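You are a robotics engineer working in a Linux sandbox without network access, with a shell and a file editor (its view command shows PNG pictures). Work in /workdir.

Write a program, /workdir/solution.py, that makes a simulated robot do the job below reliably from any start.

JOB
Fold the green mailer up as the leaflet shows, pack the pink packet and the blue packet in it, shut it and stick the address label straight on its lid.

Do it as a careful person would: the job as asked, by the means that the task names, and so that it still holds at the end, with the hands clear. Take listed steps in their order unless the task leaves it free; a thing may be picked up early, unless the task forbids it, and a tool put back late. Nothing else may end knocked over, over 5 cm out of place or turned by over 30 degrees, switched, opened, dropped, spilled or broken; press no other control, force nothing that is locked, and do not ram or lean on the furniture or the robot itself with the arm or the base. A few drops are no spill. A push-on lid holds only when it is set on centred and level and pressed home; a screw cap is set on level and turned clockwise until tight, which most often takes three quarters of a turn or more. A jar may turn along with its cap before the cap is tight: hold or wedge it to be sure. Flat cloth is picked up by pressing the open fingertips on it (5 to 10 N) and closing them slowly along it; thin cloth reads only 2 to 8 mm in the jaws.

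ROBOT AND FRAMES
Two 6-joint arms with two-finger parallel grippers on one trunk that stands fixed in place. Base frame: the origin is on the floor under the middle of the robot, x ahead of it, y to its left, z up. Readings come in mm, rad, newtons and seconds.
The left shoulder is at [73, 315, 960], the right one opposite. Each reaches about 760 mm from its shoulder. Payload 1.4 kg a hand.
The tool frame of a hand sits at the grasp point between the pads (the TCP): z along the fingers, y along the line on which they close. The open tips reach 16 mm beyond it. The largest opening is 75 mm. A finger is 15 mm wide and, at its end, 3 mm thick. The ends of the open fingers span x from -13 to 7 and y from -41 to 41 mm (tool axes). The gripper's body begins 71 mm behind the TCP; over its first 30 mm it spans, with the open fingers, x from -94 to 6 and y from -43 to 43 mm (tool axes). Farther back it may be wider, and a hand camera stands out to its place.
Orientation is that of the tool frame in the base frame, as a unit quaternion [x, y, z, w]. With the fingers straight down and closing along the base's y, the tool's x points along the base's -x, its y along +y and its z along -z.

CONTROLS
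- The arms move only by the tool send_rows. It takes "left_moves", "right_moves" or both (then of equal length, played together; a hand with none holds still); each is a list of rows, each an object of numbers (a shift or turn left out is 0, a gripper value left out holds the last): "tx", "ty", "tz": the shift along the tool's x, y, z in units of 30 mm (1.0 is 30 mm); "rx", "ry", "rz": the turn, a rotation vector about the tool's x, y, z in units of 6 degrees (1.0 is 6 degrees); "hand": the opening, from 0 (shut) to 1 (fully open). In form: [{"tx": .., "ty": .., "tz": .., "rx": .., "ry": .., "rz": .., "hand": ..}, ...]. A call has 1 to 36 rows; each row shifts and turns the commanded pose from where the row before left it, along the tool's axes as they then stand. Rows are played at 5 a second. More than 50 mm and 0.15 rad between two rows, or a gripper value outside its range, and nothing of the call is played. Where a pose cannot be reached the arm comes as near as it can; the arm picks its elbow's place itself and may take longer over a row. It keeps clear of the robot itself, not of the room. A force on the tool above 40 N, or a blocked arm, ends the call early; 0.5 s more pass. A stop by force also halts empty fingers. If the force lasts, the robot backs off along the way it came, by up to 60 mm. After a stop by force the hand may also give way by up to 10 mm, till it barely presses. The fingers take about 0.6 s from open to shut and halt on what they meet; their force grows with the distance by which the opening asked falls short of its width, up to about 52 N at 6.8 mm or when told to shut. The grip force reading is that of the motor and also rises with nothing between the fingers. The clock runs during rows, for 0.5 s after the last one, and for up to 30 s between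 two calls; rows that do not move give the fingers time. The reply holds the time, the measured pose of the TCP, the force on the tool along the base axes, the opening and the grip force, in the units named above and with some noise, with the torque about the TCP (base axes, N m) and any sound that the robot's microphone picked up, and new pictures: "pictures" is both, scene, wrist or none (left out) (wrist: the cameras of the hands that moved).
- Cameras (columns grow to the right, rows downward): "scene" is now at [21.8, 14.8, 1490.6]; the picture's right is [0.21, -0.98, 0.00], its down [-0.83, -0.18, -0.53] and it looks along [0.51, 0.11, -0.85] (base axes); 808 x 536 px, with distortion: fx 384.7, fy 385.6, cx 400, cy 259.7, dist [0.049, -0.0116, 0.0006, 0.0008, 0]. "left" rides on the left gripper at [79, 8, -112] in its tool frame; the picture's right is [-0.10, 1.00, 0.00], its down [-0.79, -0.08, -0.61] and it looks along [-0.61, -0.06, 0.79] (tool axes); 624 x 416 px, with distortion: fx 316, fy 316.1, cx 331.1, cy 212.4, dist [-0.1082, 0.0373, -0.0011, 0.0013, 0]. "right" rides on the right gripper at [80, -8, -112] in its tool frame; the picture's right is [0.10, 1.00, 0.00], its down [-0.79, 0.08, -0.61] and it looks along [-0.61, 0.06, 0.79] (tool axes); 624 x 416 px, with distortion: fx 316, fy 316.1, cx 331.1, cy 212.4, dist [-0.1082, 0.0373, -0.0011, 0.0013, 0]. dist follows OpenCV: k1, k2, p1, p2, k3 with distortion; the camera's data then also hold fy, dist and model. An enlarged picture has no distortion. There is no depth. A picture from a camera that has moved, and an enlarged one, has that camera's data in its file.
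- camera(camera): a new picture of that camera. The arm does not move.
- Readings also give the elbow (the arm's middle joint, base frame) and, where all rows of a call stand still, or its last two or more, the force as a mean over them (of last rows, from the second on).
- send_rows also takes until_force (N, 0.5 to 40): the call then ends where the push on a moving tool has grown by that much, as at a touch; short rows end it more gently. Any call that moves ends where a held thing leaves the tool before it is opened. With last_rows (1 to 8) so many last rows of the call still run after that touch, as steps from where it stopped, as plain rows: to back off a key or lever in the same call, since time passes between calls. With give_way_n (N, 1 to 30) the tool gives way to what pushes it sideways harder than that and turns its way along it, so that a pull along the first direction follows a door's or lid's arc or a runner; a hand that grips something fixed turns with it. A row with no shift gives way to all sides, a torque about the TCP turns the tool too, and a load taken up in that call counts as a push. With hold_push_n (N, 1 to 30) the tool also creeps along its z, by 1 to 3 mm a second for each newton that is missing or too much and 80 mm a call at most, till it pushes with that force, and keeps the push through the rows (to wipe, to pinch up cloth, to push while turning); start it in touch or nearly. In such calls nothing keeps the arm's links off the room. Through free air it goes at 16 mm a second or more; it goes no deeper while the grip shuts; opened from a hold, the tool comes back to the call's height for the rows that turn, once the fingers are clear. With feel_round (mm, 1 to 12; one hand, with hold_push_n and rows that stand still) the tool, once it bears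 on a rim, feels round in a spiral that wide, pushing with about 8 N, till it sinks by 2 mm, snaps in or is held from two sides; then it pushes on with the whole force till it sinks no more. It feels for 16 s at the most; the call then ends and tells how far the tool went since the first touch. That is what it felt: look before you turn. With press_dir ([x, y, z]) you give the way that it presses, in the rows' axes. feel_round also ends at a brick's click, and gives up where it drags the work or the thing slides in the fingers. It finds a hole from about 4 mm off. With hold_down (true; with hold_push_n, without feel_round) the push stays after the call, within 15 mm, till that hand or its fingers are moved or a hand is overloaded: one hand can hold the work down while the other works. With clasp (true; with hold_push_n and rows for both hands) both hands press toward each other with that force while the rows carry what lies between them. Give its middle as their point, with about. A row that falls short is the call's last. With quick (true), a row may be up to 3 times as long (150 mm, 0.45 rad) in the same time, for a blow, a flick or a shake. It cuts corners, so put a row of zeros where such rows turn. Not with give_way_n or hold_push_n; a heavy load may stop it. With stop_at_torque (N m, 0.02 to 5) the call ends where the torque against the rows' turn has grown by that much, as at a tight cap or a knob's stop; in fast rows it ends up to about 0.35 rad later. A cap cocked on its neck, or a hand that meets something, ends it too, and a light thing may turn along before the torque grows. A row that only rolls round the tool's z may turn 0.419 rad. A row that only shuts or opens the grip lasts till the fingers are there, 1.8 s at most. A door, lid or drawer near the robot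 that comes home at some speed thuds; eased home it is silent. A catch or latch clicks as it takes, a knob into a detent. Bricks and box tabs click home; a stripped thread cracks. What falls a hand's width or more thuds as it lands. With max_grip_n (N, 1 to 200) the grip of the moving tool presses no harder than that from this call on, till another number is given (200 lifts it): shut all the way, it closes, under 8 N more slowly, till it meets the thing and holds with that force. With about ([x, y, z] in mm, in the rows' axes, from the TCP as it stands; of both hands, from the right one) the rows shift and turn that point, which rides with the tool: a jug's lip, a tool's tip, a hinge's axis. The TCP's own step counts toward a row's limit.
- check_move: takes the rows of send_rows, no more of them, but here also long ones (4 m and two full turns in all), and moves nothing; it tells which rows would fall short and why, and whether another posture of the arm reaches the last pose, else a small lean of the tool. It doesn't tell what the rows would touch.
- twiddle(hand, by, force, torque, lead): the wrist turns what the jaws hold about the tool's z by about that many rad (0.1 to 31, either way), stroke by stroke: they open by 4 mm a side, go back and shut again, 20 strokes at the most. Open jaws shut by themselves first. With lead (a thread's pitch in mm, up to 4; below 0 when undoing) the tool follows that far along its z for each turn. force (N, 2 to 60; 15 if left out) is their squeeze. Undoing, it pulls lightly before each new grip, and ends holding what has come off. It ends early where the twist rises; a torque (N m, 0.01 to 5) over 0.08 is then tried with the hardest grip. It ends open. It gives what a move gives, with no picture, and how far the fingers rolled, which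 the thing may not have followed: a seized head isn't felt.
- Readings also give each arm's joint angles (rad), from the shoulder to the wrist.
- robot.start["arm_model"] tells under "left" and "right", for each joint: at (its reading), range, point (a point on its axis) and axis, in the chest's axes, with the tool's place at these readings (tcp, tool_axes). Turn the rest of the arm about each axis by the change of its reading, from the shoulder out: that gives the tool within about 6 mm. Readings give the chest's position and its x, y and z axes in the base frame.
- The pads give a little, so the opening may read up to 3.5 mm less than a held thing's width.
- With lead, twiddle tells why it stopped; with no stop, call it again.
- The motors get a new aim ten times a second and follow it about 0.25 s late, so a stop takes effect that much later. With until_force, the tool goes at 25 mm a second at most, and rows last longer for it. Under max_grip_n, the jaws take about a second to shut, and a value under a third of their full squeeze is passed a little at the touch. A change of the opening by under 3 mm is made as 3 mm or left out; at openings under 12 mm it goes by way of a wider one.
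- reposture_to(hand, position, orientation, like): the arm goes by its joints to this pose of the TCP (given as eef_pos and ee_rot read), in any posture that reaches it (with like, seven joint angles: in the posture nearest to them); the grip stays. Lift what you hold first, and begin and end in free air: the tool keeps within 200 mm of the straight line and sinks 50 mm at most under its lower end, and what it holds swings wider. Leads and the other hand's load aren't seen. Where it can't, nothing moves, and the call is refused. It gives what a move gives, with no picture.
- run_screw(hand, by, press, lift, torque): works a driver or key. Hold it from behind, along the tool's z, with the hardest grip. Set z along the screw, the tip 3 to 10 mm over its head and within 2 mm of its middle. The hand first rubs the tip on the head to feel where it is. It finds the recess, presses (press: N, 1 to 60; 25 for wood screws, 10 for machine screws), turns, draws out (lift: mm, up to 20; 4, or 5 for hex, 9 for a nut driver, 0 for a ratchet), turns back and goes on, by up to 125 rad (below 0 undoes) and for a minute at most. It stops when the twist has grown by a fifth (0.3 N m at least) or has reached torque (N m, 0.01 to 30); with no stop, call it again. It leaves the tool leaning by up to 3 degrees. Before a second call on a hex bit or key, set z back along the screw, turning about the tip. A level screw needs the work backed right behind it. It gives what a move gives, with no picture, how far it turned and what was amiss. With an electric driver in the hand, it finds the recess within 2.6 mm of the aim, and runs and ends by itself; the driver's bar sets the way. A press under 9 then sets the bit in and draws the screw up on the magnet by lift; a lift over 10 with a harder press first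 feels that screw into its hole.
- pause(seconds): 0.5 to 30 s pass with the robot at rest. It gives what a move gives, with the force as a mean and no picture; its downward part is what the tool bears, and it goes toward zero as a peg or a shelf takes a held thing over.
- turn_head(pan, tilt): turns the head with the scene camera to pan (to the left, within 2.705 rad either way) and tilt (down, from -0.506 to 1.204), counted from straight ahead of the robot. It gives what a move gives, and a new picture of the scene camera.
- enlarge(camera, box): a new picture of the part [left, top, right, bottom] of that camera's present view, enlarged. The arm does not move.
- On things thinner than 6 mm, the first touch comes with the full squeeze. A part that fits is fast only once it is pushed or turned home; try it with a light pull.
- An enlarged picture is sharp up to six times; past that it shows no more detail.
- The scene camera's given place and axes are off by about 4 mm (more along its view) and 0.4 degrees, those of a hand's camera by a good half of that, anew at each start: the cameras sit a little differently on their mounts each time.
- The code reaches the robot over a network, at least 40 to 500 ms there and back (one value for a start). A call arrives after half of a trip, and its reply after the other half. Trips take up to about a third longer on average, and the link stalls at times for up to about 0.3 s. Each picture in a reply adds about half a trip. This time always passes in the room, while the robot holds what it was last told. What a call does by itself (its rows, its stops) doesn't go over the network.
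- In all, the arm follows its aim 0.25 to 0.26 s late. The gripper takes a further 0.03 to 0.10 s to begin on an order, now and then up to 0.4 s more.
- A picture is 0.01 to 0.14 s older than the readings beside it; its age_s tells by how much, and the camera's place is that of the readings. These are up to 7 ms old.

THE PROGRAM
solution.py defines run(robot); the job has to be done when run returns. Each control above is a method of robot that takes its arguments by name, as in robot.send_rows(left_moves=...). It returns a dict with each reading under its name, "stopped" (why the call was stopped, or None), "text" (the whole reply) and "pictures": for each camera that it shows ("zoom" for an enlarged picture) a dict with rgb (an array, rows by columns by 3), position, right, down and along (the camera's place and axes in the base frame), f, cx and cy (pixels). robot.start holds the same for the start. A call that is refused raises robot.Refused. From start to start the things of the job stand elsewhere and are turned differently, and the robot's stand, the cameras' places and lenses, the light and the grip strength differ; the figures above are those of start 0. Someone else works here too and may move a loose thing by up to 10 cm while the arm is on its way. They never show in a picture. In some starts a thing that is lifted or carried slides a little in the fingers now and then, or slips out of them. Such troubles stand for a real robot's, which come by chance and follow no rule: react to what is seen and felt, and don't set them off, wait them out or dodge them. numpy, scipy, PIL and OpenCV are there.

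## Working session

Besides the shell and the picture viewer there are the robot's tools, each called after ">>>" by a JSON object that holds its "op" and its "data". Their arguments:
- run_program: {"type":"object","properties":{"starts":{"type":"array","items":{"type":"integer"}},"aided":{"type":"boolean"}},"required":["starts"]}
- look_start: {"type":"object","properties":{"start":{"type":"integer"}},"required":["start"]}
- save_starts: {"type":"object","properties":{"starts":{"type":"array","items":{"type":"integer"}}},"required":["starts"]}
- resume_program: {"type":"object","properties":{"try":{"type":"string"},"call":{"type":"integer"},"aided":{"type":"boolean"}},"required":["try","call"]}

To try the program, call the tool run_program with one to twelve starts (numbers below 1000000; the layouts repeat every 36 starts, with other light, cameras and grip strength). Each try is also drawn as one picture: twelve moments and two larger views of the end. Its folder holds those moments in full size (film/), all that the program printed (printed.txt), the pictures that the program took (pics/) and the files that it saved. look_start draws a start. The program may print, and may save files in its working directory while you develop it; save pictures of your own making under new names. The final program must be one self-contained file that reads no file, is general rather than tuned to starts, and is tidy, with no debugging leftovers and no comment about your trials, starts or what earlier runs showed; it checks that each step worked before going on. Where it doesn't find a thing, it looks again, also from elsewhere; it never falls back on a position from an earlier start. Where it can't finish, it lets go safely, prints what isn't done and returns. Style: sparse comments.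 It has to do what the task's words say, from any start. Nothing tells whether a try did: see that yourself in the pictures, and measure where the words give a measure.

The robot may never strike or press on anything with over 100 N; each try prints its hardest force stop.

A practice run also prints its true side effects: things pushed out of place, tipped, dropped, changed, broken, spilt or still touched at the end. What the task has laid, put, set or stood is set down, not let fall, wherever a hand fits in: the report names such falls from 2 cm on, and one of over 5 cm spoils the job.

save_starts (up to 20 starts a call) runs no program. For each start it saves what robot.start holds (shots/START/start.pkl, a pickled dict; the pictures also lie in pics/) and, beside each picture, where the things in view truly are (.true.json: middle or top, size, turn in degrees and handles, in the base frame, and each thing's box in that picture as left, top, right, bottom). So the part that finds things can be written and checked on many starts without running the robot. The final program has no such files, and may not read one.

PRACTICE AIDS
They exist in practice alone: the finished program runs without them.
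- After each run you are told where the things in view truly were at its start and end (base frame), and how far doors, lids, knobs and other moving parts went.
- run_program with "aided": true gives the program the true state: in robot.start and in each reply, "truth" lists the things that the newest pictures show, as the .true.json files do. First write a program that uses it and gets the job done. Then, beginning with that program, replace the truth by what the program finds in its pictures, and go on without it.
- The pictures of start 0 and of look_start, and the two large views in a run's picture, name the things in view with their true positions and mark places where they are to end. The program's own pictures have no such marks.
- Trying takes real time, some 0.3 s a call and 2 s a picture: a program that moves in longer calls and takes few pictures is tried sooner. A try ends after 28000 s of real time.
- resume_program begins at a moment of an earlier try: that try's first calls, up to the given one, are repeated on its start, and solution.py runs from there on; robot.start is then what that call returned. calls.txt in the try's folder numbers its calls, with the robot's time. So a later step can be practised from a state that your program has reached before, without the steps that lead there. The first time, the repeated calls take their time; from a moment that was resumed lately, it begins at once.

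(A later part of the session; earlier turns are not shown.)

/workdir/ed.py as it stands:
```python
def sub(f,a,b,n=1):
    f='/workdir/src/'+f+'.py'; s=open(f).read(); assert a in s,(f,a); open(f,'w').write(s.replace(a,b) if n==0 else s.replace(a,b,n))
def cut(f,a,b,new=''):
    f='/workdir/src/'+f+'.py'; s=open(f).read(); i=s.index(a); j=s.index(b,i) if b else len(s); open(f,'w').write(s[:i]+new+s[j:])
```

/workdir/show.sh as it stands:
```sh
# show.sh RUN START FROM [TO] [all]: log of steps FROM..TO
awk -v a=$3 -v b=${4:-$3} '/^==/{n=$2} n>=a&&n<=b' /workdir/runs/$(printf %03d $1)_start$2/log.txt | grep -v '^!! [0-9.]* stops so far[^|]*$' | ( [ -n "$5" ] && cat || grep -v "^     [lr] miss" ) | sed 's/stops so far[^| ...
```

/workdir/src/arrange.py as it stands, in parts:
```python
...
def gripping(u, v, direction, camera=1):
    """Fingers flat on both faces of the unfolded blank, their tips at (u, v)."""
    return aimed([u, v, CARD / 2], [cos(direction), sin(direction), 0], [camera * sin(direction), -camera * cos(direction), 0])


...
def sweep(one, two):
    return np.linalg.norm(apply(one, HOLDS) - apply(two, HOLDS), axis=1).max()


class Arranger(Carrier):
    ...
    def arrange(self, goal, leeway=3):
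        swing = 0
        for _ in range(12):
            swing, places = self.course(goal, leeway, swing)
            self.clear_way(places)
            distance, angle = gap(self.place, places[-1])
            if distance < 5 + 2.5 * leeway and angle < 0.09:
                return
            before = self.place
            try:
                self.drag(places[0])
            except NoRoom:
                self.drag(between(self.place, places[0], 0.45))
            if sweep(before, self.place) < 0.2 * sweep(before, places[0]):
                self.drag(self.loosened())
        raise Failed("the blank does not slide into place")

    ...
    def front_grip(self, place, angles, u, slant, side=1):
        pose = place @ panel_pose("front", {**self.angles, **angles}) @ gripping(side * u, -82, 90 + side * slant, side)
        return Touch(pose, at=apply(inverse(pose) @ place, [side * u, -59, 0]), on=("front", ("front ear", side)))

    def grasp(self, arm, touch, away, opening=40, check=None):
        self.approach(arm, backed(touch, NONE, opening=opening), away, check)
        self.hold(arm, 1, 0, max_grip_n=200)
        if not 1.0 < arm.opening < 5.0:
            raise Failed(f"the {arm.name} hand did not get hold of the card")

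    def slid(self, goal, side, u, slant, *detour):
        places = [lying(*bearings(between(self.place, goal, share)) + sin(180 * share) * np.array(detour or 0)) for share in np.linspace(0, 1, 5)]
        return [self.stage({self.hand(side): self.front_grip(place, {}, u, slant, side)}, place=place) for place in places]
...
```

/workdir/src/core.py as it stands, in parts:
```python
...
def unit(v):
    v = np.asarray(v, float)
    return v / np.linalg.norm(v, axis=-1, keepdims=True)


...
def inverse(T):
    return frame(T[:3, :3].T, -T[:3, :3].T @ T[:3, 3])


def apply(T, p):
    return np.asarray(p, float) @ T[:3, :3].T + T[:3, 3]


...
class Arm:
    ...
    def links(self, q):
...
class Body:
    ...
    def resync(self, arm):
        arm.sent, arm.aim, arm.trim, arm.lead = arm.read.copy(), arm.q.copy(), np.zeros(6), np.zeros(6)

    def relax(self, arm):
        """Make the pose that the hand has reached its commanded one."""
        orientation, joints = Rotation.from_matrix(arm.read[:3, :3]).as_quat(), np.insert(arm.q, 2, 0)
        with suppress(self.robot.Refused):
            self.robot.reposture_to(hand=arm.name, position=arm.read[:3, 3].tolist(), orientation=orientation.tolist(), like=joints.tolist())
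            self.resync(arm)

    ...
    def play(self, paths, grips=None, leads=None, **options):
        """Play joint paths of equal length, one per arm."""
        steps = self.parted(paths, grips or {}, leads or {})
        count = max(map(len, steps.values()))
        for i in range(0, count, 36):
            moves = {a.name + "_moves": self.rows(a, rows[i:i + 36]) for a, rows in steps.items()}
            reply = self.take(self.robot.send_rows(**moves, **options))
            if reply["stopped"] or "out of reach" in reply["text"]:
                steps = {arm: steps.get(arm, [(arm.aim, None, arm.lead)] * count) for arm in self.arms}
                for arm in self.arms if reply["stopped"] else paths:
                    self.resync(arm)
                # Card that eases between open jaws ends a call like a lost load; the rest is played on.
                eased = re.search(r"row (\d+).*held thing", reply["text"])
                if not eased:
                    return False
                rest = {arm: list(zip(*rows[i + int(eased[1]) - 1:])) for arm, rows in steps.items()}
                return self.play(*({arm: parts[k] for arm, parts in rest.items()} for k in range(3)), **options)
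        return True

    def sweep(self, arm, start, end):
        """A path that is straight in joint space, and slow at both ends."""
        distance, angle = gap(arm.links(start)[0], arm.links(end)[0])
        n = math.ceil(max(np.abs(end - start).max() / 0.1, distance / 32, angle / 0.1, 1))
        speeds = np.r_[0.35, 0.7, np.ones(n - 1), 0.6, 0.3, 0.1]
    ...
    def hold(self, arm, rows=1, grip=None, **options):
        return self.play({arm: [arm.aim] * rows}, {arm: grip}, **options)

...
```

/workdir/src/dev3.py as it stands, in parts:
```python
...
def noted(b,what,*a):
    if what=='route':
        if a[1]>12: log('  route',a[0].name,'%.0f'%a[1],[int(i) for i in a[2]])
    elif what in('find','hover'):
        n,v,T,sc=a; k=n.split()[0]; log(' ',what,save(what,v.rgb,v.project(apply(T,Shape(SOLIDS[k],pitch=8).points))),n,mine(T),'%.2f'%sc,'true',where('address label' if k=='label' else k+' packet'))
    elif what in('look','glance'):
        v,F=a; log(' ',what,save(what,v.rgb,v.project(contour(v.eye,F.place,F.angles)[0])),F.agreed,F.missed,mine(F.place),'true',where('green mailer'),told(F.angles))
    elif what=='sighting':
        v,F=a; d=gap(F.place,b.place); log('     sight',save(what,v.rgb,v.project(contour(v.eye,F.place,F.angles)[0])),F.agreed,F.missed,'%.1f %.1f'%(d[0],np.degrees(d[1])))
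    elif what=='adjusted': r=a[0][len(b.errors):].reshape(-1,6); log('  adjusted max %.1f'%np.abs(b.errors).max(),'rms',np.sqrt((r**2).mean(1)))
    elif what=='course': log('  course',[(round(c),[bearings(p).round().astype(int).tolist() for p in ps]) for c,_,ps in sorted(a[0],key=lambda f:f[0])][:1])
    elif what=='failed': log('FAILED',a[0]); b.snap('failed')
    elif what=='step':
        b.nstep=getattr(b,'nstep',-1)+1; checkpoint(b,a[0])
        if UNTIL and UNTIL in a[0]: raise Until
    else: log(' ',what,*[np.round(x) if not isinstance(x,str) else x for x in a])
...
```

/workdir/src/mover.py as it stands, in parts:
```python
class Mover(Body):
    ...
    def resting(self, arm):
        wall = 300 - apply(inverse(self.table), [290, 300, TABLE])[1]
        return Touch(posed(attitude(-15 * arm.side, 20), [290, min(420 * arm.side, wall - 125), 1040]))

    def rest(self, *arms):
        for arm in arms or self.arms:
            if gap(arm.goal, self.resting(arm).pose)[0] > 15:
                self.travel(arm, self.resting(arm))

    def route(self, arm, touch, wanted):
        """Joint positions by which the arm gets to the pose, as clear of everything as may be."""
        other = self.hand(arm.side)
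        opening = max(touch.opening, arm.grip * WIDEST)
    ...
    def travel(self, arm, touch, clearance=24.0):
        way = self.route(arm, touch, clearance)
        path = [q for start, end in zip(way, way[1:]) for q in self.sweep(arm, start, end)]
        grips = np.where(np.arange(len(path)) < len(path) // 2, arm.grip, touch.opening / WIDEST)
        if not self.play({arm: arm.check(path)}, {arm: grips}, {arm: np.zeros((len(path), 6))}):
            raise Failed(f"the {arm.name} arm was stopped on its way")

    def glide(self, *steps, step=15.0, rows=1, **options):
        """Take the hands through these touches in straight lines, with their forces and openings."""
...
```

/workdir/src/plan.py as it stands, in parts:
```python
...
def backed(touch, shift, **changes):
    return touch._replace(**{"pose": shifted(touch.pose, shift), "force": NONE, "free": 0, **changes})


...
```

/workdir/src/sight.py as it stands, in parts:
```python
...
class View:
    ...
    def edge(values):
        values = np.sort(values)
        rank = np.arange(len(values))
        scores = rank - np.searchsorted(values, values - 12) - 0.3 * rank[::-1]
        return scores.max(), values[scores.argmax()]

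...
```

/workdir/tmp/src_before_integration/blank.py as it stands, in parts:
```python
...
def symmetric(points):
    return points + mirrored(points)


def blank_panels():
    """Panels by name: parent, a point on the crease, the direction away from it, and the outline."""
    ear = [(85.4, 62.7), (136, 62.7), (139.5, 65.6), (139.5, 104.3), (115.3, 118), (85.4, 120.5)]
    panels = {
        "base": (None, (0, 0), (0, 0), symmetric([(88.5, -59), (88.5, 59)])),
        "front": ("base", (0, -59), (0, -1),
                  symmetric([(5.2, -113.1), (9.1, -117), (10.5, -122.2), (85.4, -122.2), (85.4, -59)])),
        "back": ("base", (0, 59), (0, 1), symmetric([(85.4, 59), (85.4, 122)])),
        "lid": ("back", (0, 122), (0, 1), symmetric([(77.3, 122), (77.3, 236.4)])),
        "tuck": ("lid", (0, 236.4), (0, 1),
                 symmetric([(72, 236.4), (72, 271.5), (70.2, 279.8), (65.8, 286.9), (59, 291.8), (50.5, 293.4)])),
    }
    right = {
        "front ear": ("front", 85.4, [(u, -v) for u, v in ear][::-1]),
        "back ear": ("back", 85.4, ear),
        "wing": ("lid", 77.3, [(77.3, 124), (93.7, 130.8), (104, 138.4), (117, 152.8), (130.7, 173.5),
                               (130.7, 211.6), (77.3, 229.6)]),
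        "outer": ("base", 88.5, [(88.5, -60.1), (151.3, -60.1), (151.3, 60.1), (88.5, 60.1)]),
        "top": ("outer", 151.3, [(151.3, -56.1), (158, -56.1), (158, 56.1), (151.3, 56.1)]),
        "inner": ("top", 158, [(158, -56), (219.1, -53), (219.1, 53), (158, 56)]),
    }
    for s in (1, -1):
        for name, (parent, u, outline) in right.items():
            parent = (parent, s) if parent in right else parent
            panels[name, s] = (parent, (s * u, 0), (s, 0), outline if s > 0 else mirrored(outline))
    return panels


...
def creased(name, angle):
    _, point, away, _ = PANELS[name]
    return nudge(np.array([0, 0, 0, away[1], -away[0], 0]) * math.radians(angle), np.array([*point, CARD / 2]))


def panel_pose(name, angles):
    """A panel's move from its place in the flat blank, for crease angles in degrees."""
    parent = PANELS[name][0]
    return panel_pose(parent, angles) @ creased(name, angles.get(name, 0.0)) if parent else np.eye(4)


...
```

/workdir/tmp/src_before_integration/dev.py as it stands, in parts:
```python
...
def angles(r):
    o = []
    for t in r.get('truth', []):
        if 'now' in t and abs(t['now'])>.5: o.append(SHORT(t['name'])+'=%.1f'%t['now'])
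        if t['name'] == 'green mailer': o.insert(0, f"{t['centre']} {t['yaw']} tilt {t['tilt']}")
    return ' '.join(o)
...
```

```bash
cd /workdir && W=170 sh show.sh 92 49 5 5 all; W=170 sh show.sh 92 49 6 6; echo; W=200 sh show.sh 92 44 7 8; echo;  W=200 sh show.sh 92 54 16 17; echo; W=170 sh show.sh 92 40 16 17;  W=170 sh show.sh 92 67 15 16
```

```text
== 5 fold the left back ear | call 230 t 487.1 real 675 cpu 23
  elsewhere fold an ear -4.0 -1.0 [ -0. -26.   5.]
  plan fold an ear [40, -19, -52, 8, 19, 34, -1, 73] {'left fingers': (-4, 1)}
  glance s060 343 6 [376, -39, 740] -92 true [378, -40, 741] -93 Lbe=-44 Lfe=-33 Rbe=-44 Rfe=-32 lid=-26
     l miss [ 0.5  1.  -2.7] F [0.5 0.  0. ] extra [0.1] read [ 3.2 -0.6 -1.8]
     l miss [-6.9  4.5 -5. ] F [ 1.  0. -0.] extra [-0.9] read [ 2.4  0.3 -1. ]
     l miss [-5.8  4.2 -4.4] F [ 1.  0. -0.] extra [-1.8] read [ 1.6  0.7 -1.2]
     l miss [-2.6  3.1 -2.7] F [ 1.  0. -0.] extra [-2.1] read [-0.2  0.3 -0.2]
     l miss [ 4.   2.4 -1.2] F [ 1.2  0.  -0. ] extra [-1.6] read [ 2.3  0.7 -0.9]
     l miss [ 6.4 -0.6 -3.1] F [ 1.2  0.  -0. ] extra [-0.7] read [ 2.1  0.  -1.3]
     l miss [ 2.7 -1.3 -3.5] F [ 1.2  0.  -0. ] extra [-0.3] read [ 2.7  1.3 -2. ]
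     l miss [21.   4.3 -2.3] F [ 1.2  0.  -0. ] extra [2.9] read [ 5.3  0.6 -2.9]
     l miss [20.3  4.4 -2.8] F [ 1.2  0.  -0. ] extra [3.] read [ 8.7 -4.   2.4]
     l miss [20.7  4.6 -2.4] F [ 1.2  0.  -0. ] extra [3.] read [ 7.5 -3.4  0.4]
FAILED the card does not follow the hand
* s061 failed [378, -40, 741] -93 Lbe=12 Rbe=-44 Rfe=-32 back=100 lid=-34 open [0.0, 0.0]
  look s062 422 0 [376, -39, 740] -92 true [378, -40, 741] -93 Lfe=-33 Rbe=-44 Rfe=-32
== 6 fold the left back ear | call 258 t 545.7 real 760 cpu 34
  plan fold an ear [40, -25, -51, -28, 20, 34, 0, 95] {}
  glance s063 332 7 [376, -39, 740] -92 true [378, -40, 741] -93 Lfe=-33 Rbe=-44 Rfe=-32 lid=-34
* s064 ear [378, -40, 741] -93 Lbe=142 Lfe=-33 Rbe=-44 Rfe=-32 back=82 open [0.0, 0.0]
  look s065 454 1 [376, -39, 740] -92 true [378, -40, 741] -93 Lfe=-33 Rbe=-44 Rfe=-32

== 7 fold the right back ear | call 280 t 582.6 real 839 cpu 42
  elsewhere fold an ear -6.0 -3.0 [ 1. 65. -1.]
  plan fold an ear [42, -18, -44, -12, 20, 35, 0, 89] {'right table': (4, 0), 'right fingers': (-6, 1)}
FAILED there is no room to fold an ear
* s062 failed [370, 72, 741] -90 Lbe=83 Lfe=82 front=82 lid=-29 open [0.0, 0.0]
  look s063 433 14 [364, 73, 740] -90 true [370, 72, 741] -90 Lbe=83 Lfe=82(86) front=82 lid=-29
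== 8 fold the right back ear | call 282 t 582.6 real 858 cpu 52
  elsewhere fold an ear -1.0 4.0 [ 1.  0. -0.]
  plan move the box [1, 0, 0, 0, 0, 0] {}
  glance s064 105 6 [363, 74, 740] -91 true [370, 72, 741] -90 Lbe=83 Lfe=82(86) Rbe=-43 Rfe=-32 back=82(77) front=82 lid=-29(-22)
  look s065 450 1 [364, 1, 740] -89 true [368, 0, 742] -89 Lbe=83 Lfe=82 Rfe=-32
  plan fold an ear [45, -34, -30, -1, 28, 20, 1, 105] {'right fingers': (4, 0)}
  glance s066 358 0 [363, 0, 740] -89 true [368, 0, 741] -89 Lbe=83 Lfe=82(87) Rfe=-32 back=82 front=82 lid=-30
* s067 ear [368, 0, 741] -89 Lbe=83 Lfe=82 Rbe=140 Rfe=-32 back=76 front=82 open [0.0, 0.0]
  look s068 437 2 [363, 1, 740] -89 true [368, 0, 741] -89 Lfe=82 Rfe=-32

== 16 pack the pink packet | call 770 t 1795.0 real 2338 cpu 140
  look s160 275 29 [398, -14, 740] -107 true [402, -14, 741] -107 
  find s161 pink [270, 454, 749] 29 1.58 true [276, 454, 749] 28
  find s162 pink [270, 454, 749] 29 1.58 true [276, 454, 749] 28
  elsewhere carry the pink packet -15.0 -15.0 [ 37.  35. -19.]
  plan carry the pink packet [-1, 0, 0, 12, 6, 0, 36] {'left trunk': (-15, 1), 'left room': (1, 1), 'left fingers': (-3, 8)}
  plan reach the pink packet [60, -14, 10] {}
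FAILED there is no room to carry the pink packet
* s163 failed [402, -14, 741] -107  open [0.0, 0.0]
  look s164 275 29 [398, -14, 740] -107 true [402, -14, 741] -107 
== 17 pack the pink packet | call 783 t 1819.5 real 2371 cpu 149
  look s165 279 25 [398, -14, 740] -107 true [402, -14, 741] -107 
  find s166 pink [312, 394, 749] -163 1.56 true [317, 393, 749] 15
  find s167 pink [312, 393, 749] -168 1.56 true [317, 393, 749] 15
  find s168 pink [311, 393, 749] -165 1.59 true [317, 393, 749] 15
  plan carry the pink packet [-1, 180, 0, 15, 9, 0, 35] {'left trunk': (5, 0), 'left fingers': (4, 8)}
  hover s169 pink [311, 391, 749] -165 1.51 true [317, 393, 749] 15
* s170 set [403, -14, 742] -107 tilt 1  open [49.0, 0.0]
  set [-1. -3. -1.]
  find s171 pink [399, -48, 755] -17 1.24 true [400, -46, 752] -17
  look s172 259 32 [400, -14, 740] -107 true [404, -14, 741] -107 
  look s173 270 34 [400, -14, 740] -107 true [404, -14, 741] -107 

== 16 pack the blue packet | call 541 t 1095.7 real 1592 cpu 69
  look s110 306 6 [391, -55, 740] -107 true [392, -57, 741] -107 
  find s111 blue [425, 246, 749] -33 1.53 true [428, 245, 749] -33
  find s112 blue [425, 246, 749] -33 1.53 true [428, 245, 749] -33
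  plan carry the blue packet [-1, 0, 0, 19, 8, 4, 23] {}
  hover s113 blue [425, 246, 749] -33 1.39 true [428, 245, 749] -33
!! 1116.0 stopped in row 7 (left hand): the held thing left the tool
FAILED the blue packet is not in the fingers
* s114 failed [392, -57, 741] -107 lid=-30 open [1.0, 0.0]
  look s115 306 6 [391, -55, 740] -107 true [392, -57, 741] -107 
== 17 pack the blue packet | call 559 t 1123.9 real 1625 cpu 70
  look s116 306 6 [391, -55, 740] -107 true [392, -57, 741] -107 
  find s117 blue [365, 186, 749] -33 0.00 true [428, 78, 749] -17
  find s118 blue [425, 81, 749] 162 1.35 true [428, 78, 749] -17
  find s119 blue [426, 80, 749] 163 1.37 true [428, 78, 749] -17
  elsewhere carry the blue packet -21.0 15.0 [ 28. -78.  -5.]
  plan move the box [1, 0, 0, 0, 0, 0] {}
  glance s120 129 3 [390, -56, 740] -106 true [392, -57, 741] -107 
  look s121 308 3 [392, -80, 740] -95 true [393, -80, 741] -95 
  plan carry the blue packet [-1, 180, 0, 22, 9, 4, 23] {}
  hover s122 blue [424, 78, 749] 162 1.40 true [428, 78, 749] -17
* s123 set [393, -80, 741] -95  open [49.1, 0.0]
  set [ 1.  2. -6.]
  find s124 blue [398, -56, 755] -5 1.07 true [397, -56, 752] -6
  look s125 297 4 [392, -82, 740] -95 true [393, -81, 741] -95 
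  look s126 307 4 [392, -82, 740] -95 true [393, -81, 741] -95 
== 15 pack the pink packet | call 532 t 1210.5 real 1695 cpu 74
  look s102 310 17 [392, -70, 740] -106 true [392, -69, 741] -106 lid=-30(-34)
  find s103 pink [461, 359, 749] 63 1.59 true [461, 359, 749] 62
  find s104 pink [461, 360, 749] 63 1.58 true [461, 359, 749] 62
  plan carry the pink packet [-1, 0, 0, 19, 12, 3, 35] {}
  hover s105 pink [463, 358, 749] 63 1.59 true [461, 359, 749] 62
!! 1231.5 stopped in row 11 (left hand): the held thing left the tool
FAILED the pink packet is not in the fingers
* s106 failed [392, -69, 741] -106 lid=-30 open [1.4, 0.0]
  look s107 312 15 [392, -70, 740] -106 true [392, -69, 741] -106 lid=-30(-34)
== 16 pack the pink packet | call 549 t 1242.1 real 1724 cpu 75
  look s108 310 17 [392, -70, 740] -106 true [392, -69, 741] -106 lid=-30(-34)
  find s109 pink [455, 300, 749] 99 0.60 true [451, 250, 749] 25
  find s110 pink [450, 250, 749] -156 1.49 true [451, 250, 749] 25
  find s111 pink [451, 250, 749] -156 1.49 true [451, 250, 749] 25
  plan carry the pink packet [-1, 180, 0, 18, 12, 3, 35] {}
  hover s112 pink [453, 248, 749] -156 1.58 true [451, 250, 749] 25
* s113 set [392, -69, 741] -106  open [49.4, 0.0]
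  set [-2.  1. -4.]
  find s114 pink [389, -108, 756] -16 1.21 true [388, -106, 752] -16
  look s115 303 13 [392, -70, 740] -106 true [392, -69, 741] -106 
  look s116 310 17 [392, -70, 740] -106 true [392, -69, 741] -106 
```

```bash
cd /workdir && python3 - <<'E'
exec(open('/workdir/ed.py').read())
sub('blank','''        "base": (None, (0, 0), (0, 0), symmetric(''','''        "base": (None, (0, 59), (0, -1), symmetric(''')
sub('blank','''    """A panel's move from its place in the flat blank, for crease angles in degrees."""
    parent = PANELS[name][0]
    return panel_pose(parent, angles) @ creased(name, angles.get(name, 0.0)) if parent else np.eye(4)
''','''    """A panel's move from its place in the flat blank, for crease angles in degrees. The base may tip about its back edge."""
    return panel_pose(PANELS[name][0], angles) @ creased(name, angles.get(name, 0.0)) if name else np.eye(4)
''')
sub('arrange','''        pose = place @ panel_pose("front", {**self.angles, **angles}) @ gripping(side * u, -82, 90 + side * slant, side)
        return Touch(pose, at=apply(inverse(pose) @ place, [side * u, -59, 0]), on=("front", ("front ear", side)))
''','''        grip = gripping(side * u, -82, 90 + side * slant, side)
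        pose = place @ panel_pose("front", {**self.angles, **angles}) @ grip
        return Touch(pose, at=apply(inverse(grip), [side * u, -59, CARD / 2]), on=("front", ("front ear", side)))
''')
sub('arrange','''        self.hold(arm, 1, 0, max_grip_n=200)
        if not 1.0 <''','''        self.hold(arm, 1, 0, max_grip_n=200)
        if arm.opening >= 5.0:
            self.hold(arm, 1, opening / WIDEST)
            self.glide({arm: backed(touch, 5 * unit(away), opening=opening)}, rows=2)
            self.hold(arm, 1, 0)
        if not 1.0 <''')
sub('arrange','''            before = self.place
            try:''','''            before, wanted = self.place, sweep(self.place, places[0])
            try:''')
sub('arrange','''            if sweep(before, self.place) < 0.2 * sweep(before, places[0]):
''','''            if sweep(before, self.place) < 4 + 0.18 * wanted:
                if wanted < 45:
                    return
''')
sub('arrange','sweep(','farthest_move(',0)
sub('core','''            if reply["stopped"] or "out of reach" in reply["text"]:
                steps = {arm: steps.get(arm, [(arm.aim, None, arm.lead)] * count) for arm in self.arms}
                for arm in self.arms if reply["stopped"] else paths:
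                    self.resync(arm)
''','''            if reply["stopped"]:
                steps = {arm: steps.get(arm, [(arm.aim, None, arm.lead)] * count) for arm in self.arms}
                for arm in self.arms:
                    self.resync(arm)
''')
sub('core','''for k in range(3)), **options)
        return True
''','''for k in range(3)), **options)
            if "out of reach" in reply["text"]:
                for arm in paths:
                    self.relax(arm)
                return False
        return True
''')
sub('mover','''                self.travel(arm, self.resting(arm))

''','''                self.travel(arm, self.resting(arm))
                self.noted("rest", arm)
                self.relax(arm)

''')
sub('dev3','''    elif what in('find','hover'):''','''    elif what=='rest':
        d=gap(a[0].read,a[0].links(a[0].aim)[0])
        if d[0]>8 or d[1]>0.03: log('  REST OFF',a[0].name,'%.0f %.1f'%(d[0],np.degrees(d[1])))
    elif what in('find','hover'):''')
E
cat src/lid.py src/label.py; cat dry.py
```

```text
class Closer(Folder):
    """Packs and shuts the box."""

    def __init__(self, robot):
        super().__init__(robot)
        self.packed, self.wings_in = {}, set()

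    def pack(self, colour):
        def course(lean, v, u):
            slot = self.place @ frame(turn([0, -side, 0], lean) @ turn(UP, 90), [side * u, v, CARD + 8 + 25 * sin(lean)])
            over = shifted(slot, 76 * slot[:3, 2])
            beside = self.place @ frame(turn(UP, 90), [math.copysign(205, apply(inverse(self.place), start[:3, 3])[0]), 0, 35])
            return [beside, shifted(blend(beside, over, 0.35), 40 * UP)] * (not inside) + [over, blend(over, slot, 0.7), slot]

        self.rest()
        self.look()
        start = self.find(colour)
        inside = self.in_box(start)
        side, u = (-1, 57 - max(self.packed.values())) if self.packed else (1, 35)
        if not (self.packed and self.in_box(start, 68)):
            self.carry(colour, course, [(8, 0, 16), (4, 0, 9), (u, u - 1, u + 1)], self.plan if inside else self.prepare)
            self.look()
        if not self.in_box(self.loose[colour]):
            raise Failed(f"the {colour} packet is not in the mailer")
        self.packed[colour] = np.clip(apply(inverse(self.place), self.loose[colour][:3, 3])[0], 27, 38)
        del self.loose[colour]
        self.furnish()

    def present(self, what, side, make, ranges):
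        """Plan a step along with the place of the box, and bring the box there with the hand that is to hold it."""
        def holder(*grip):
            return {self.hand(side): self.front_grip(self.place, {}, *grip, side)._replace(force=-6 * UP)}

        def stages(*settings):
            first, self.place = self.stage(holder(*settings[3:5])), self.spot(*settings[:3])
            later, self.place = make(holder(*settings[3:5]), *settings[5:]), first.place
            return [first, *later, self.stage({}, place=between(first.place, later[0].place, 0.5))]

        ranges = [*SPOT[:2], (15 * side, -45, 45), (10, -20, 40), (30, 0, 45), *ranges]
        settings = self.plan(what, stages, ranges, [(0, y, *(liked for liked, _, _ in ranges[2:])) for y in (-170 * side, 100 * side)])
        self.slide(self.spot(*settings[:3]), side, *settings[3:5])
        self.glide(holder(*settings[3:5]), rows=3)
        self.glance()
        return settings[5:]

    def crease(self, flap, side):
        """Take a flap of the lid by its faces and twist it about its crease."""
        arm = self.hand(side)

        def twisted(angle, u, v, slant, ahead):
            angles = {**self.angles, flap: angle}
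            pose = panel_pose(flap, angles) @ gripping(side * u, v, 90 + side * (90 + slant), -side)
            return Touch(self.place @ tipped(pose[:3, 3], crease_line(flap, angles)[1], max(0, ahead - angle)) @ pose, on=(flap,))

        def stages(holder, *grip):
            states = [(start, 60, 45), (start, 60, 0), (102, 0, 0), (56, 24, 0), (56, 24, 45)]
            touches = [twisted(angle, *grip) for angle, _, _ in states]
            return [self.stage({arm: backed(t, -away * t.pose[:3, 2], opening=opening), **holder}, {flap: angle})
                    for t, (angle, opening, away) in zip(touches, states)]

        start = self.angles[flap]
        spot = [(30, 0, 48), (268, 260, 276), (60, 5, 90)] if flap == "tuck" else [(103, 97, 108), (190, 170, 200), (30, -10, 70)]
        grip = self.present("crease a flap of the lid", -side, stages, spot + [(0, 0, 35)])
        flat = twisted(start, *grip)
        self.grasp(arm, flat, -45 * flat.pose[:3, 2], 60)
        self.glide(*[{arm: twisted(angle, *grip)} for angle in np.linspace(start, 102, 11)])
        self.snap("twisted")
        self.robot.pause(seconds=3)
        self.glide(*[{arm: twisted(angle, *grip)} for angle in (87, 71, 56)])
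        self.angles[flap] = 55
        self.leave(arm, -45 * arm.goal[:3, 2], 24)
        self.rest(arm)
        self.leave(self.hand(-side), 65 * UP, 24)

    def clamping(self, side, lid, u, v, slant, opening=0.0, place=None):
        """The hand on the lid and a wing that is folded onto it, one finger lying against the lid."""
        angles, place = {**self.angles, "lid": lid, ("wing", side): 172}, self.place if place is None else place
        grip = shifted(gripping(side * u, v, 90 + side * (90 + slant), -side), max(2, opening / 2 - 4) * UP)
        return self.stage({self.hand(side): Touch(place @ panel_pose("lid", angles) @ grip, opening, on=("lid", ("wing", side)))}, angles, place)

    def unclamping(self, side, lid, grip, place=None):
        stage = self.clamping(side, lid, *grip, 70, place)
        return [stage._replace(hands={arm: backed(t, k * side * stage.place[:3, 0]) for arm, t in stage.hands.items()}) for k in (0, 55)]

    def flatten_wing(self, side):
        """Fold a creased wing right onto the lid, so that it will stay past the square. The left hand also bends the lid forward."""
        arm, other, lid = self.hand(side), self.hand(-side), self.angles["lid"]

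        def pushing(away, force, *grip):
            outward = side * self.place[:3, 0]
            return {arm: backed(self.clamping(side, lid, *grip).hands[arm], away * outward, opening=64, force=-force * outward)}

        def stages(holder, *grip):
            pushes = [self.clamping(side, lid, *grip)._replace(hands={**pushing(away, 0, *grip), **holder}) for away in (68, 0)]
            return [*pushes, self.clamping(side, lid if side > 0 else 45, *grip)]

        grip = self.present("flatten a wing", -side, stages, [(44, 38, 48), (190, 176, 200), (0, -30, 30)])
        self.travel(arm, pushing(68, 0, *grip)[arm])
        self.glide(*[pushing(*state, *grip) for state in ((54, 0), (27, 3.5), (0, 2.5))], step=7)
        self.snap("pushed")
        self.hold(arm, 1, 0)
        self.glide(self.clamping(side, lid, *grip).hands, rows=2)
        if not 4 < arm.opening < 12:
            raise Failed("a wing did not fold")
        self.angles["wing", side] = 100
        self.wings_in.add(side)
        if side < 0:
            self.leave(other, 65 * UP, 24)
            self.rest(other)
            self.swing_lid(grip)
        self.glide(*[stage.hands for stage in self.unclamping(side, self.angles["lid"], grip)], rows=8)
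        if side > 0:
            self.leave(other, 65 * UP, 24)

    def swing_lid(self, grip):
        left, angles = self.left, np.linspace(self.angles["lid"], 45, 12)
        self.glide(*[{left: self.clamping(-1, angle, *grip).hands[left]._replace(force=-2.5 * UP)} for angle in angles])
        self.snap("swung")
        self.robot.pause(seconds=4)
        spot = self.plan("let the lid go", lambda *s: self.unclamping(-1, 16, grip, self.spot(*s)), [*SPOT[:2], (28, 0, 45)])
        self.glide(*[self.clamping(-1, angle, *grip).hands for angle in (36, 26, 16)])
        self.place, self.angles["lid"] = self.spot(*spot), 16
        self.glide(self.clamping(-1, 16, *grip).hands, rows=8)

    def shut_lid(self):
        """With the left hand as a stop behind the box, one right finger bends the tuck in and the other lowers the lid."""
        left, right = self.arms
        lid, rest = self.angles["lid"], np.clip(self.angles["tuck"], 52, 72)
        if lid < 8:
            self.wings_in.clear()
            raise Failed("a wing has caught on a side wall")

        def stopping(u, *lean):
            return Touch(self.place @ posed(leaning(*lean, -1), [u, 63, 44]), on=("back", "lid"))

        def tucking(angle, tuck, depth, u, lean, back):
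            moments = {"lid": 0.6 * crease_moment("lid", angle, lid) + np.interp(angle, [43, 62], [0, 240]), "tuck": 0.85 * crease_moment("tuck", tuck, rest)}
            touch = self.nudging({"lid": angle, "tuck": tuck}, "tuck", u, depth, turn([-1, 0, 0], back) @ leaning(lean, 0, 90), 50, 1, 2, moments)
            touch = touch._replace(on=("lid", "tuck"))
            return touch._replace(axes=touch.axes[[1, 0, 2]], free=1) if tuck > 105 else touch

        def shutting(angle, push, u, lean, _):
            back, opening = np.interp(angle, [76, 80], [-9, -3]), np.interp(angle, [76, 80], [50, 72])
            touch = self.nudging({"lid": angle}, "lid", u, 45, turn([-1, 0, 0], back) @ leaning(lean, 0, 90), opening, -1, 2)
            return touch._replace(force=-push * UP, on=("lid", "tuck"))

        def stages(*settings):
            hand, stop = settings[:3], stopping(settings[0], *settings[3:])
            first = self.stage({right: backed(tucking(*course[0], *hand), 30 * UP), left: backed(stop, 25 * self.place[:3, 1] + 15 * UP)})
            later = [self.stage({right: tucking(*state, *hand), left: stop}, {"lid": state[0], "tuck": state[1]}) for state in course[3::4]]
            return [first, *later, self.stage({right: shutting(90, 12, *hand), left: stop}, {"lid": 90, "tuck": 90})]

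        course = [(*state, 11) for state in [*np.linspace((lid, rest), (40, rest + 14), 4), (42, 82), (44, 92), (45, 102)]]
        course += [(46, 112, 14), (52, 112, 16), (58, 112, 18), (63, 112, 18), (66, 112, 18)]
        settings = self.prepare("shut the lid", stages, [(18, 14, 30), (20, 0, 45), (-26, -40, -15), (55, 20, 75), (25, 10, 50), (80, -90, 130)])
        hand, stop, behind = settings[:3], stopping(settings[0], *settings[3:]), self.place[:3, 1]
        self.approach(left, stop, 25 * behind + 15 * UP, self.glance)
        self.glance()
        self.approach(right, backed(tucking(*course[0], *hand), 8 * UP), 30 * UP)
        steps = [{right: tucking(*state, *hand)} for state in course]
        self.guide(steps[:5], limit=1)
        self.glide({left: stop._replace(force=-4 * behind), **steps[5]}, rows=4)
        self.snap("tuck", "right")
        self.glide(steps[6], rows=3)
        self.guide(steps[7:], limit=4, give=2)
        self.snap("tuck", "right")
        self.angles["lid"], self.angles["tuck"] = 70, 102
        self.glide(*[{left: backed(stop, 6 * behind), right: shutting(angle, 5, *hand)} for angle in (76, 80)], rows=5)
        self.snap("free", "right")
        self.guide([{right: shutting(angle, 4, *hand)} for angle in (84, 89)], limit=6)
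        self.angles["lid"], self.angles["tuck"] = 85, 93
        self.push_home(right, shutting(90, 0, *hand))
        self.leave(left, 25 * behind + 15 * UP)

    def push_home(self, arm, touch):
        for push in (12, 17, 22):
            self.glide({arm: touch._replace(force=-push * UP)}, rows=4)
            self.take(self.robot.pause(seconds=8))
            self.snap("pressed", arm.name)
            self.noted("home", arm.miss(touch.at), arm.force)
            if arm.miss(touch.at)[2] > -4:
                self.angles.update(dict.fromkeys(["lid", "tuck", ("wing", 1), ("wing", -1)], 90))
                break
        self.leave(arm, 70 * UP)

    def press_lid(self):
        def pressing(side, *lean):
            return {self.hand(side): Touch(self.place @ posed(leaning(*lean, side), [0, -30, 68]), force=-8 * UP, on=("lid", "tuck"))}

        settings = self.plan("press the lid", lambda *s: [self.stage(pressing(*s))], PIN[1:], ways=[(1,), (-1,)])
        (arm, touch), = pressing(*settings).items()
        self.travel(arm, backed(touch, 70 * UP))
        self.glide({arm: touch}, step=5)
        self.push_home(arm, touch)
LABEL_SPOT = np.array([18.0, 1.5, 64.0])
LAYING = [(24, 23, 50), *PIN[1:]]


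def label_grip(label, dip, camera, slant, droop=0.0):
    """Fingers on the label's near corner, bending it up by `dip`; the rest of it slopes by `droop`."""
    near = tipped([0, 46, 0], [-1, 0, 0], droop) @ tipped([0, -15, 0], [-1, 0, 0], dip - droop)
    return Touch(label @ near @ shifted(gripping(-33 * camera, -32, 90 - camera * slant, camera), -CARD / 2 * UP))


class Labeller(Closer):
    label_hold = None
    label_laid = label_rubbed = False

    def rubbing(self, u, v, *lean):
        return Touch(self.place @ posed(leaning(*lean, -1), LABEL_SPOT + [u, v, 2]), force=-7 * UP, near=25)

    def laying(self, camera, slant, dip, *pin):
        laid = label_grip(self.place @ frame(None, LABEL_SPOT), dip, camera, slant)._replace(on=("lid", "tuck", "front"))
        return [self.stage({self.right: backed(laid, d, opening=12), self.left: self.rubbing(0, 5, *pin)})
                for d in (NONE, -35 * self.place[:3, 1] + 15 * UP)] + [self.stage({self.right: backed(laid, 90 * UP)})]

    def take_label(self):
        """Pinch the label's free corner, roll it off its backing and lift it."""
        right, label = self.right, self.find("label")

        def peeling(roll, lift, camera, slant, dip):
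            move = label @ shifted(tipped([-camera * 17, 0, 0], [0, camera, 0], roll), [camera * lift / 5.4, 0, lift]) @ inverse(label)
            return {right: carried(label_grip(label, dip, camera, slant), move)}

        def stages(camera, slant, dip, *lay):
            around = label_grip(label, dip, camera, slant)._replace(opening=18 + dip)
            hands = {right: around}, {right: backed(around, -25 * label[:3, 1])}, peeling(16, 55, camera, slant, dip)
            return [*map(self.stage, hands), *self.laying(camera, slant, *lay)]

        def still_there():
            points = apply(label, Chart((-44, -40), (45, 85), 4, 0).points)
            if wooden(self.view_round(points.reshape(-1, 3)).sample(points), self.wood).mean() > 0.025:
                raise Failed("the label was moved")

        self.furnish("label")
        camera, slant, dip, *_ = self.prepare("stick the label on", stages, [(30, -30, 55), (8, 6, 50), *LAYING], ways=[(-1,), (1,)])
        self.furnish()
        taken = label_grip(label, dip, camera, slant)
        self.approach(right, backed(taken, NONE, opening=14 + dip), -25 * label[:3, 1], still_there)
        self.snap("around", "right")
        for roll, pull in ((16, 3), (22, 6), (30, 9)):
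            rolled, lifted = (peeling(roll, lift, camera, slant, dip) for lift in (0, 16))
            self.glide({right: taken}, rolled, {right: lifted[right]._replace(force=pull * UP)}, lifted, rows=5, max_grip_n=200)
            self.settle(right, tries=2)
            self.snap("peeled", "right")
            self.noted("peel", right.miss(), right.force)
            if right.miss()[2] < 8:
                break
        else:
            self.glide({right: taken})
            self.leave(right, -40 * label[:3, 1], 14 + dip)
            raise Failed("the label does not come off the feeder")
        self.label_hold = camera, slant
        with suppress(Failed):
            self.glide(peeling(roll, 55, camera, slant, dip), step=6)
            self.glide({right: label_grip(shifted(label, 90 * UP), dip, camera, slant, dip)})

    def lay_label(self):
        """Set the label's far edge on the lid, lower the rest, and hold it down while the fingers come away."""
        left, right = self.arms
        dip, *pin = self.plan("lay the label", partial(self.laying, *self.label_hold), LAYING)

        def over(height, droop=dip):
            return {right: label_grip(self.place @ frame(None, LABEL_SPOT + height * UP), dip, *self.label_hold, droop)}

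        self.travel(right, over(60)[right], 60)
        if self.label_at(self.loose["label"]) is not None:
            self.label_hold = None
            raise Failed("the label stayed on the feeder")
        self.glance()
        self.glide(over(20))
        self.settle(right)
        self.snap("over")
        self.glide(*[over(0, droop) for droop in np.linspace(dip, 1, 7)], step=3)
        self.settle(right)
        self.snap("laid")
        self.press({left: self.rubbing(0, 5, *pin)})
        self.label_laid = True
        del self.loose["label"]
        self.leave(right, -35 * self.place[:3, 1] + 15 * UP, 12)
        self.snap("freed")
        self.rest(right)
        self.leave(left, 30 * UP)

    def label_at(self, guess):
        view, clues = self.view_round(guess[None, :3, 3], 100), label_clues(self.wood)[:1]
        pose, score = match(view, clues, guess, np.arange(-20, 20, 0.5), 24, 1.5)
        self.noted("find", "label at", view, pose, score)
        return pose if score > 0.5 else None

    def rub_label(self):
        spot = self.place @ frame(None, LABEL_SPOT)
        label = self.label_at(spot)
        if label is None:
            self.label_hold = self.label_laid = None
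            raise Failed("the label is not on the lid")
        off = inverse(spot) @ label
        dabs = apply(off, [(u, v, 0) for u in (-33, 0, 33) for v in (-31, 0, 31)])[:, :2]
        lean = self.prepare("rub the label down", lambda *s: [self.stage({self.left: self.rubbing(*dab, *s)}) for dab in dabs[::2]], PIN[1:])
        touches = [self.rubbing(*dab, *lean) for dab in dabs]
        self.travel(self.left, backed(touches[0], 30 * UP))
        self.glide(*[{self.left: t} for dab in touches for t in (backed(dab, 10 * UP), backed(dab, NONE), dab, dab, backed(dab, 10 * UP))], rows=2)
        self.label_rubbed = True
        self.noted("label", off[:3, 3], heading(off))
        if abs(heading(off)) > 5:
            print(f"The label is {abs(heading(off)):.0f} degrees askew.")
"""dry.py LAYOUT [words]: runs the job on a kinematic stand-in; draws the planned stages whose title has one of the words."""
import sys,pickle,os,time
os.environ['OMP_NUM_THREADS']=os.environ['OPENBLAS_NUM_THREADS']='1'
sys.path.insert(0,'/workdir')
from lib import load,truth
load(globals(),*'core blank shape plan sight mover survey pack arrange fold lid label main dev3'.split())
cv2.setNumThreads(1)
RESUME={}; UNTIL=os.environ.get('UNTIL'); LIMIT=1e9; DRY=True; log=print; SHOTS=[]; WORDS=sys.argv[2:]
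def draw(b,st,tag):
    polys=[]
    for n,T in folded(st.angles).items():
        o=np.array(PANELS[n][3],float); polys.append((apply(st.place@T,np.c_[o,np.full(len(o),1.5)]),(70,170,70)))
    sol=[(apply(t.pose,V),(200,140,90) if a.side>0 else (90,140,220)) for a,t in st.hands.items() for V in hand_shape(t.opening).solids]+[(V,(170,170,170)) for V in b.room.solids[4:] if V[:,2].max()<900]
    for V,col in sol:
        h=ConvexHull(V)
        for s,e in zip(h.simplices,h.equations): polys.append((V[s],tuple(float(c*(.65+.35*e[:3]@[-.4,.3,.85])) for c in col)))
    ims=[]; u=unit(st.place[:3,0]*[1,1,0]); v=np.cross(UP,u)
    for right,up in((u,v),(u,UP),(v,UP)):
        near=np.cross(right,up); im=np.full((250,310,3),245,np.uint8); c=st.place[:3,3]+30*v+[0,0,110]
        for V,col in sorted(polys,key=lambda p:(p[0]@near).mean()):
            p=np.c_[155+(V-c)@right*.6,150-(V-c)@up*.6].round().astype(np.int32); cv2.fillPoly(im,[p],col)
            if len(V)>3: cv2.polylines(im,[p],True,(0,70,0),1)
        ims.append(im)
    cv2.putText(ims[0],tag,(4,16),0,.5,(0,0,0)); SHOTS.append(np.vstack(ims))
def drawn(b,what,stages):
    if any(w in what for w in WORDS):
        for st in stages: draw(b,st,what)
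ROWS=[0]
class Any(float):
    def __lt__(a,b): return b!=55
    def __gt__(a,b): return True
def play(self,paths,grips=None,leads=None,**o):
    st=self.parted(paths,grips or{},leads or{}); n=len(next(iter(st.values()))); ROWS[0]+=n*.2+.8
    for a in paths:
        if self.sightings:
            w={}
            for i,(q,g,lead) in enumerate(st[a]):
                o=self.hand(a.side); op=(a.grip if g is None else g)*WIDEST; m=margins(self.stage({a:Touch(a.true_pose(q),op),o:Touch(o.true_pose(st[o][i][0]) if o in st else o.goal,o.grip*WIDEST)}),self.room)
                C,J=a.links(q+lead+LAG*a.way); m['cmd']=min(TRUNK.distances(apply(C,hand_shape(4*round(op/4)).points)).min()-14,TRUNK.distances(J[2:]).min()-58)
                P=apply(a.true_pose(q),hand_shape(4*round(op/4)).points); fixed=[k for k,V in enumerate(self.room.solids) if k>1 and V[:,2].max()>775]
                m['fixed']=min(self.room.distances(P)[fixed].min(),self.room.distances(limbs(a,q)[1])[fixed].min()-45)-4; m['table']=m[a.name+' table']; m['hands']+=3
                for k in('cmd','fixed','table','hands'):
                    if m[k]<min(float(os.environ.get('NEAR',0)),w.get(k,[99])[0]): w[k]=(round(m[k]),i+1)
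            if w: print('  NEAR',a.name,w,len(st[a]),' '.join(f'{f.name}:{f.lineno}' for f in traceback.extract_stack()[2:-1]))
        for r in self.rows(a,st[a]):
            d=30*np.linalg.norm([r['tx'],r['ty'],r['tz']]); t=np.radians(6)*np.linalg.norm([r['rx'],r['ry'],r['rz']])
            if d>49 or t>.147: print('ROW TOO LONG',d,t)
        a.q=a.aim+FLEX*a.lead/(1/STIFFNESS+FLEX); a.opening=Any(); a.read=a.links(a.q)[0]
    return True
class Fake:
    class Refused(Exception): pass
    def __init__(s,i): s.start=pickle.load(open(f'/workdir/shots/{i%36}/start.pkl','rb'))
    def __getattr__(s,n): return lambda **k:s.start if n!="pause" else {"text":""}
def calibrate(b):
    t=truth(LAYOUT); P=lambda n,z:frame(turn(UP,t[n]['yaw']),[*t[n]['centre'][:2],z])
    b.table=pickle.load(open('/workdir/tmp/tables.pkl','rb'))[LAYOUT]
    b.place=P('green mailer',740); b.loose={c:P(c+' packet',749) for c in PACKETS if c+' packet' in t}
    for c in PACKETS: b.loose.setdefault(c,b.table@frame(None,[-400-100*(c=='pink'),-120,9]))
    b.loose['label']=b.loose['feeder']=P('address label',815) if 'address label' in t else b.table@frame(turn(UP,-90),[-330,-900,75])
    if not all(n in t for n in('address label','pink packet','blue packet')): print('GUESSED',[n for n in('address label','pink packet','blue packet') if n not in t])
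    b.table=pickle.load(open('/workdir/tmp/tables.pkl','rb'))[LAYOUT]
    tall=lambda x,y:apply(b.table,np.r_[block((x,-25),y,(-50,0)),block((x+70,45),y,[270])])
    b.others=[tall(-215,(-535 if LAYOUT==10 else -455,-25)),tall(-220,(-1500,-1160)),apply(b.table,block((-420,-320),(-1200,-1070),(-50,35)))]
    b.furnish(); b.sightings=[1]
    for a in b.arms: b.play({a:[a.solve(b.resting(a).pose)]})
    print('table',mine(b.table),{n:mine(T) for n,T in b.loose.items() if n!='label'})
Body.clicks=property(lambda s:2,lambda s,v:None); Body.play=play; Body.settle=lambda *a,**k:None; Mover.drawn=drawn; Surveyor.calibrate=calibrate
Mover.trace=Mover.snap=Surveyor.glance=Surveyor.adjust=Surveyor.hand_view=lambda *a,**k:None
def look(b,*c): b.place=lying(*bearings(b.place))
Surveyor.look=look; Surveyor.find=lambda b,n:b.loose[n]
_w=wooden; wooden=lambda c,w:_w(c,w)&(c.shape[1]>30); Surveyor.view_round=lambda b,*a:b.wide
match=lambda v,c,pose,*a:(pose,1)
Labeller.label_at=lambda b,g:g if b.label_laid or not b.label_hold else None
_noted=noted
Mover.noted=lambda b,what,*a:None if what=='hover' else _noted(b,what,*a)
checkpoint=lambda b,n:print('==',n,mine(b.place),'%.0f s cpu %.0f'%(ROWS[0],time.process_time()))
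def fail(b,what,*a):
    if what=='failed' and not os.environ.get('GO') and not (RAKED and RAKED.pop()): raise Until(str(a[0])+' '+' '.join(f'{f.name}:{f.lineno}' for f in traceback.extract_tb(a[0].__traceback__)[1:]))
    if what!='hover': _noted(b,what,*a)
Mover.noted=fail
_rake=Carrier.rake
def rake(b,c):
    _rake(b,c); T=b.loose[c]; b.loose[c]=shifted(T,60*unit([400,max(260,240+b.place[1,3]),T[2,3]]-T[:3,3])); b.furnish(); RAKED.append(1)
Carrier.rake=rake; RAKED=[]
if __name__=='__main__':
    CK=sys.argv[1].split(':'); LAYOUT=int(CK[len(CK)>1])
    if len(CK)>1: checkpoint=lambda b,n,N=[0],c=checkpoint:(c(b,n),N.append(0),len(N)>2+int(os.environ.get('MORE',0)) and sys.exit())
    try: b=restore(Fake(LAYOUT),f'/workdir/runs/{int(CK[0]):03d}_start{CK[1]}/ck_{CK[2]}.pkl') if len(CK)>1 else Worker(Fake(LAYOUT)); b.work(); print('DONE %.0f s cpu %.0f'%(ROWS[0],time.process_time()))
    except Until as e: print('STOPPED',e)
    finally:
        if SHOTS: cv2.imwrite('/workdir/tmp/a.png',np.hstack(SHOTS[-5:]))
```

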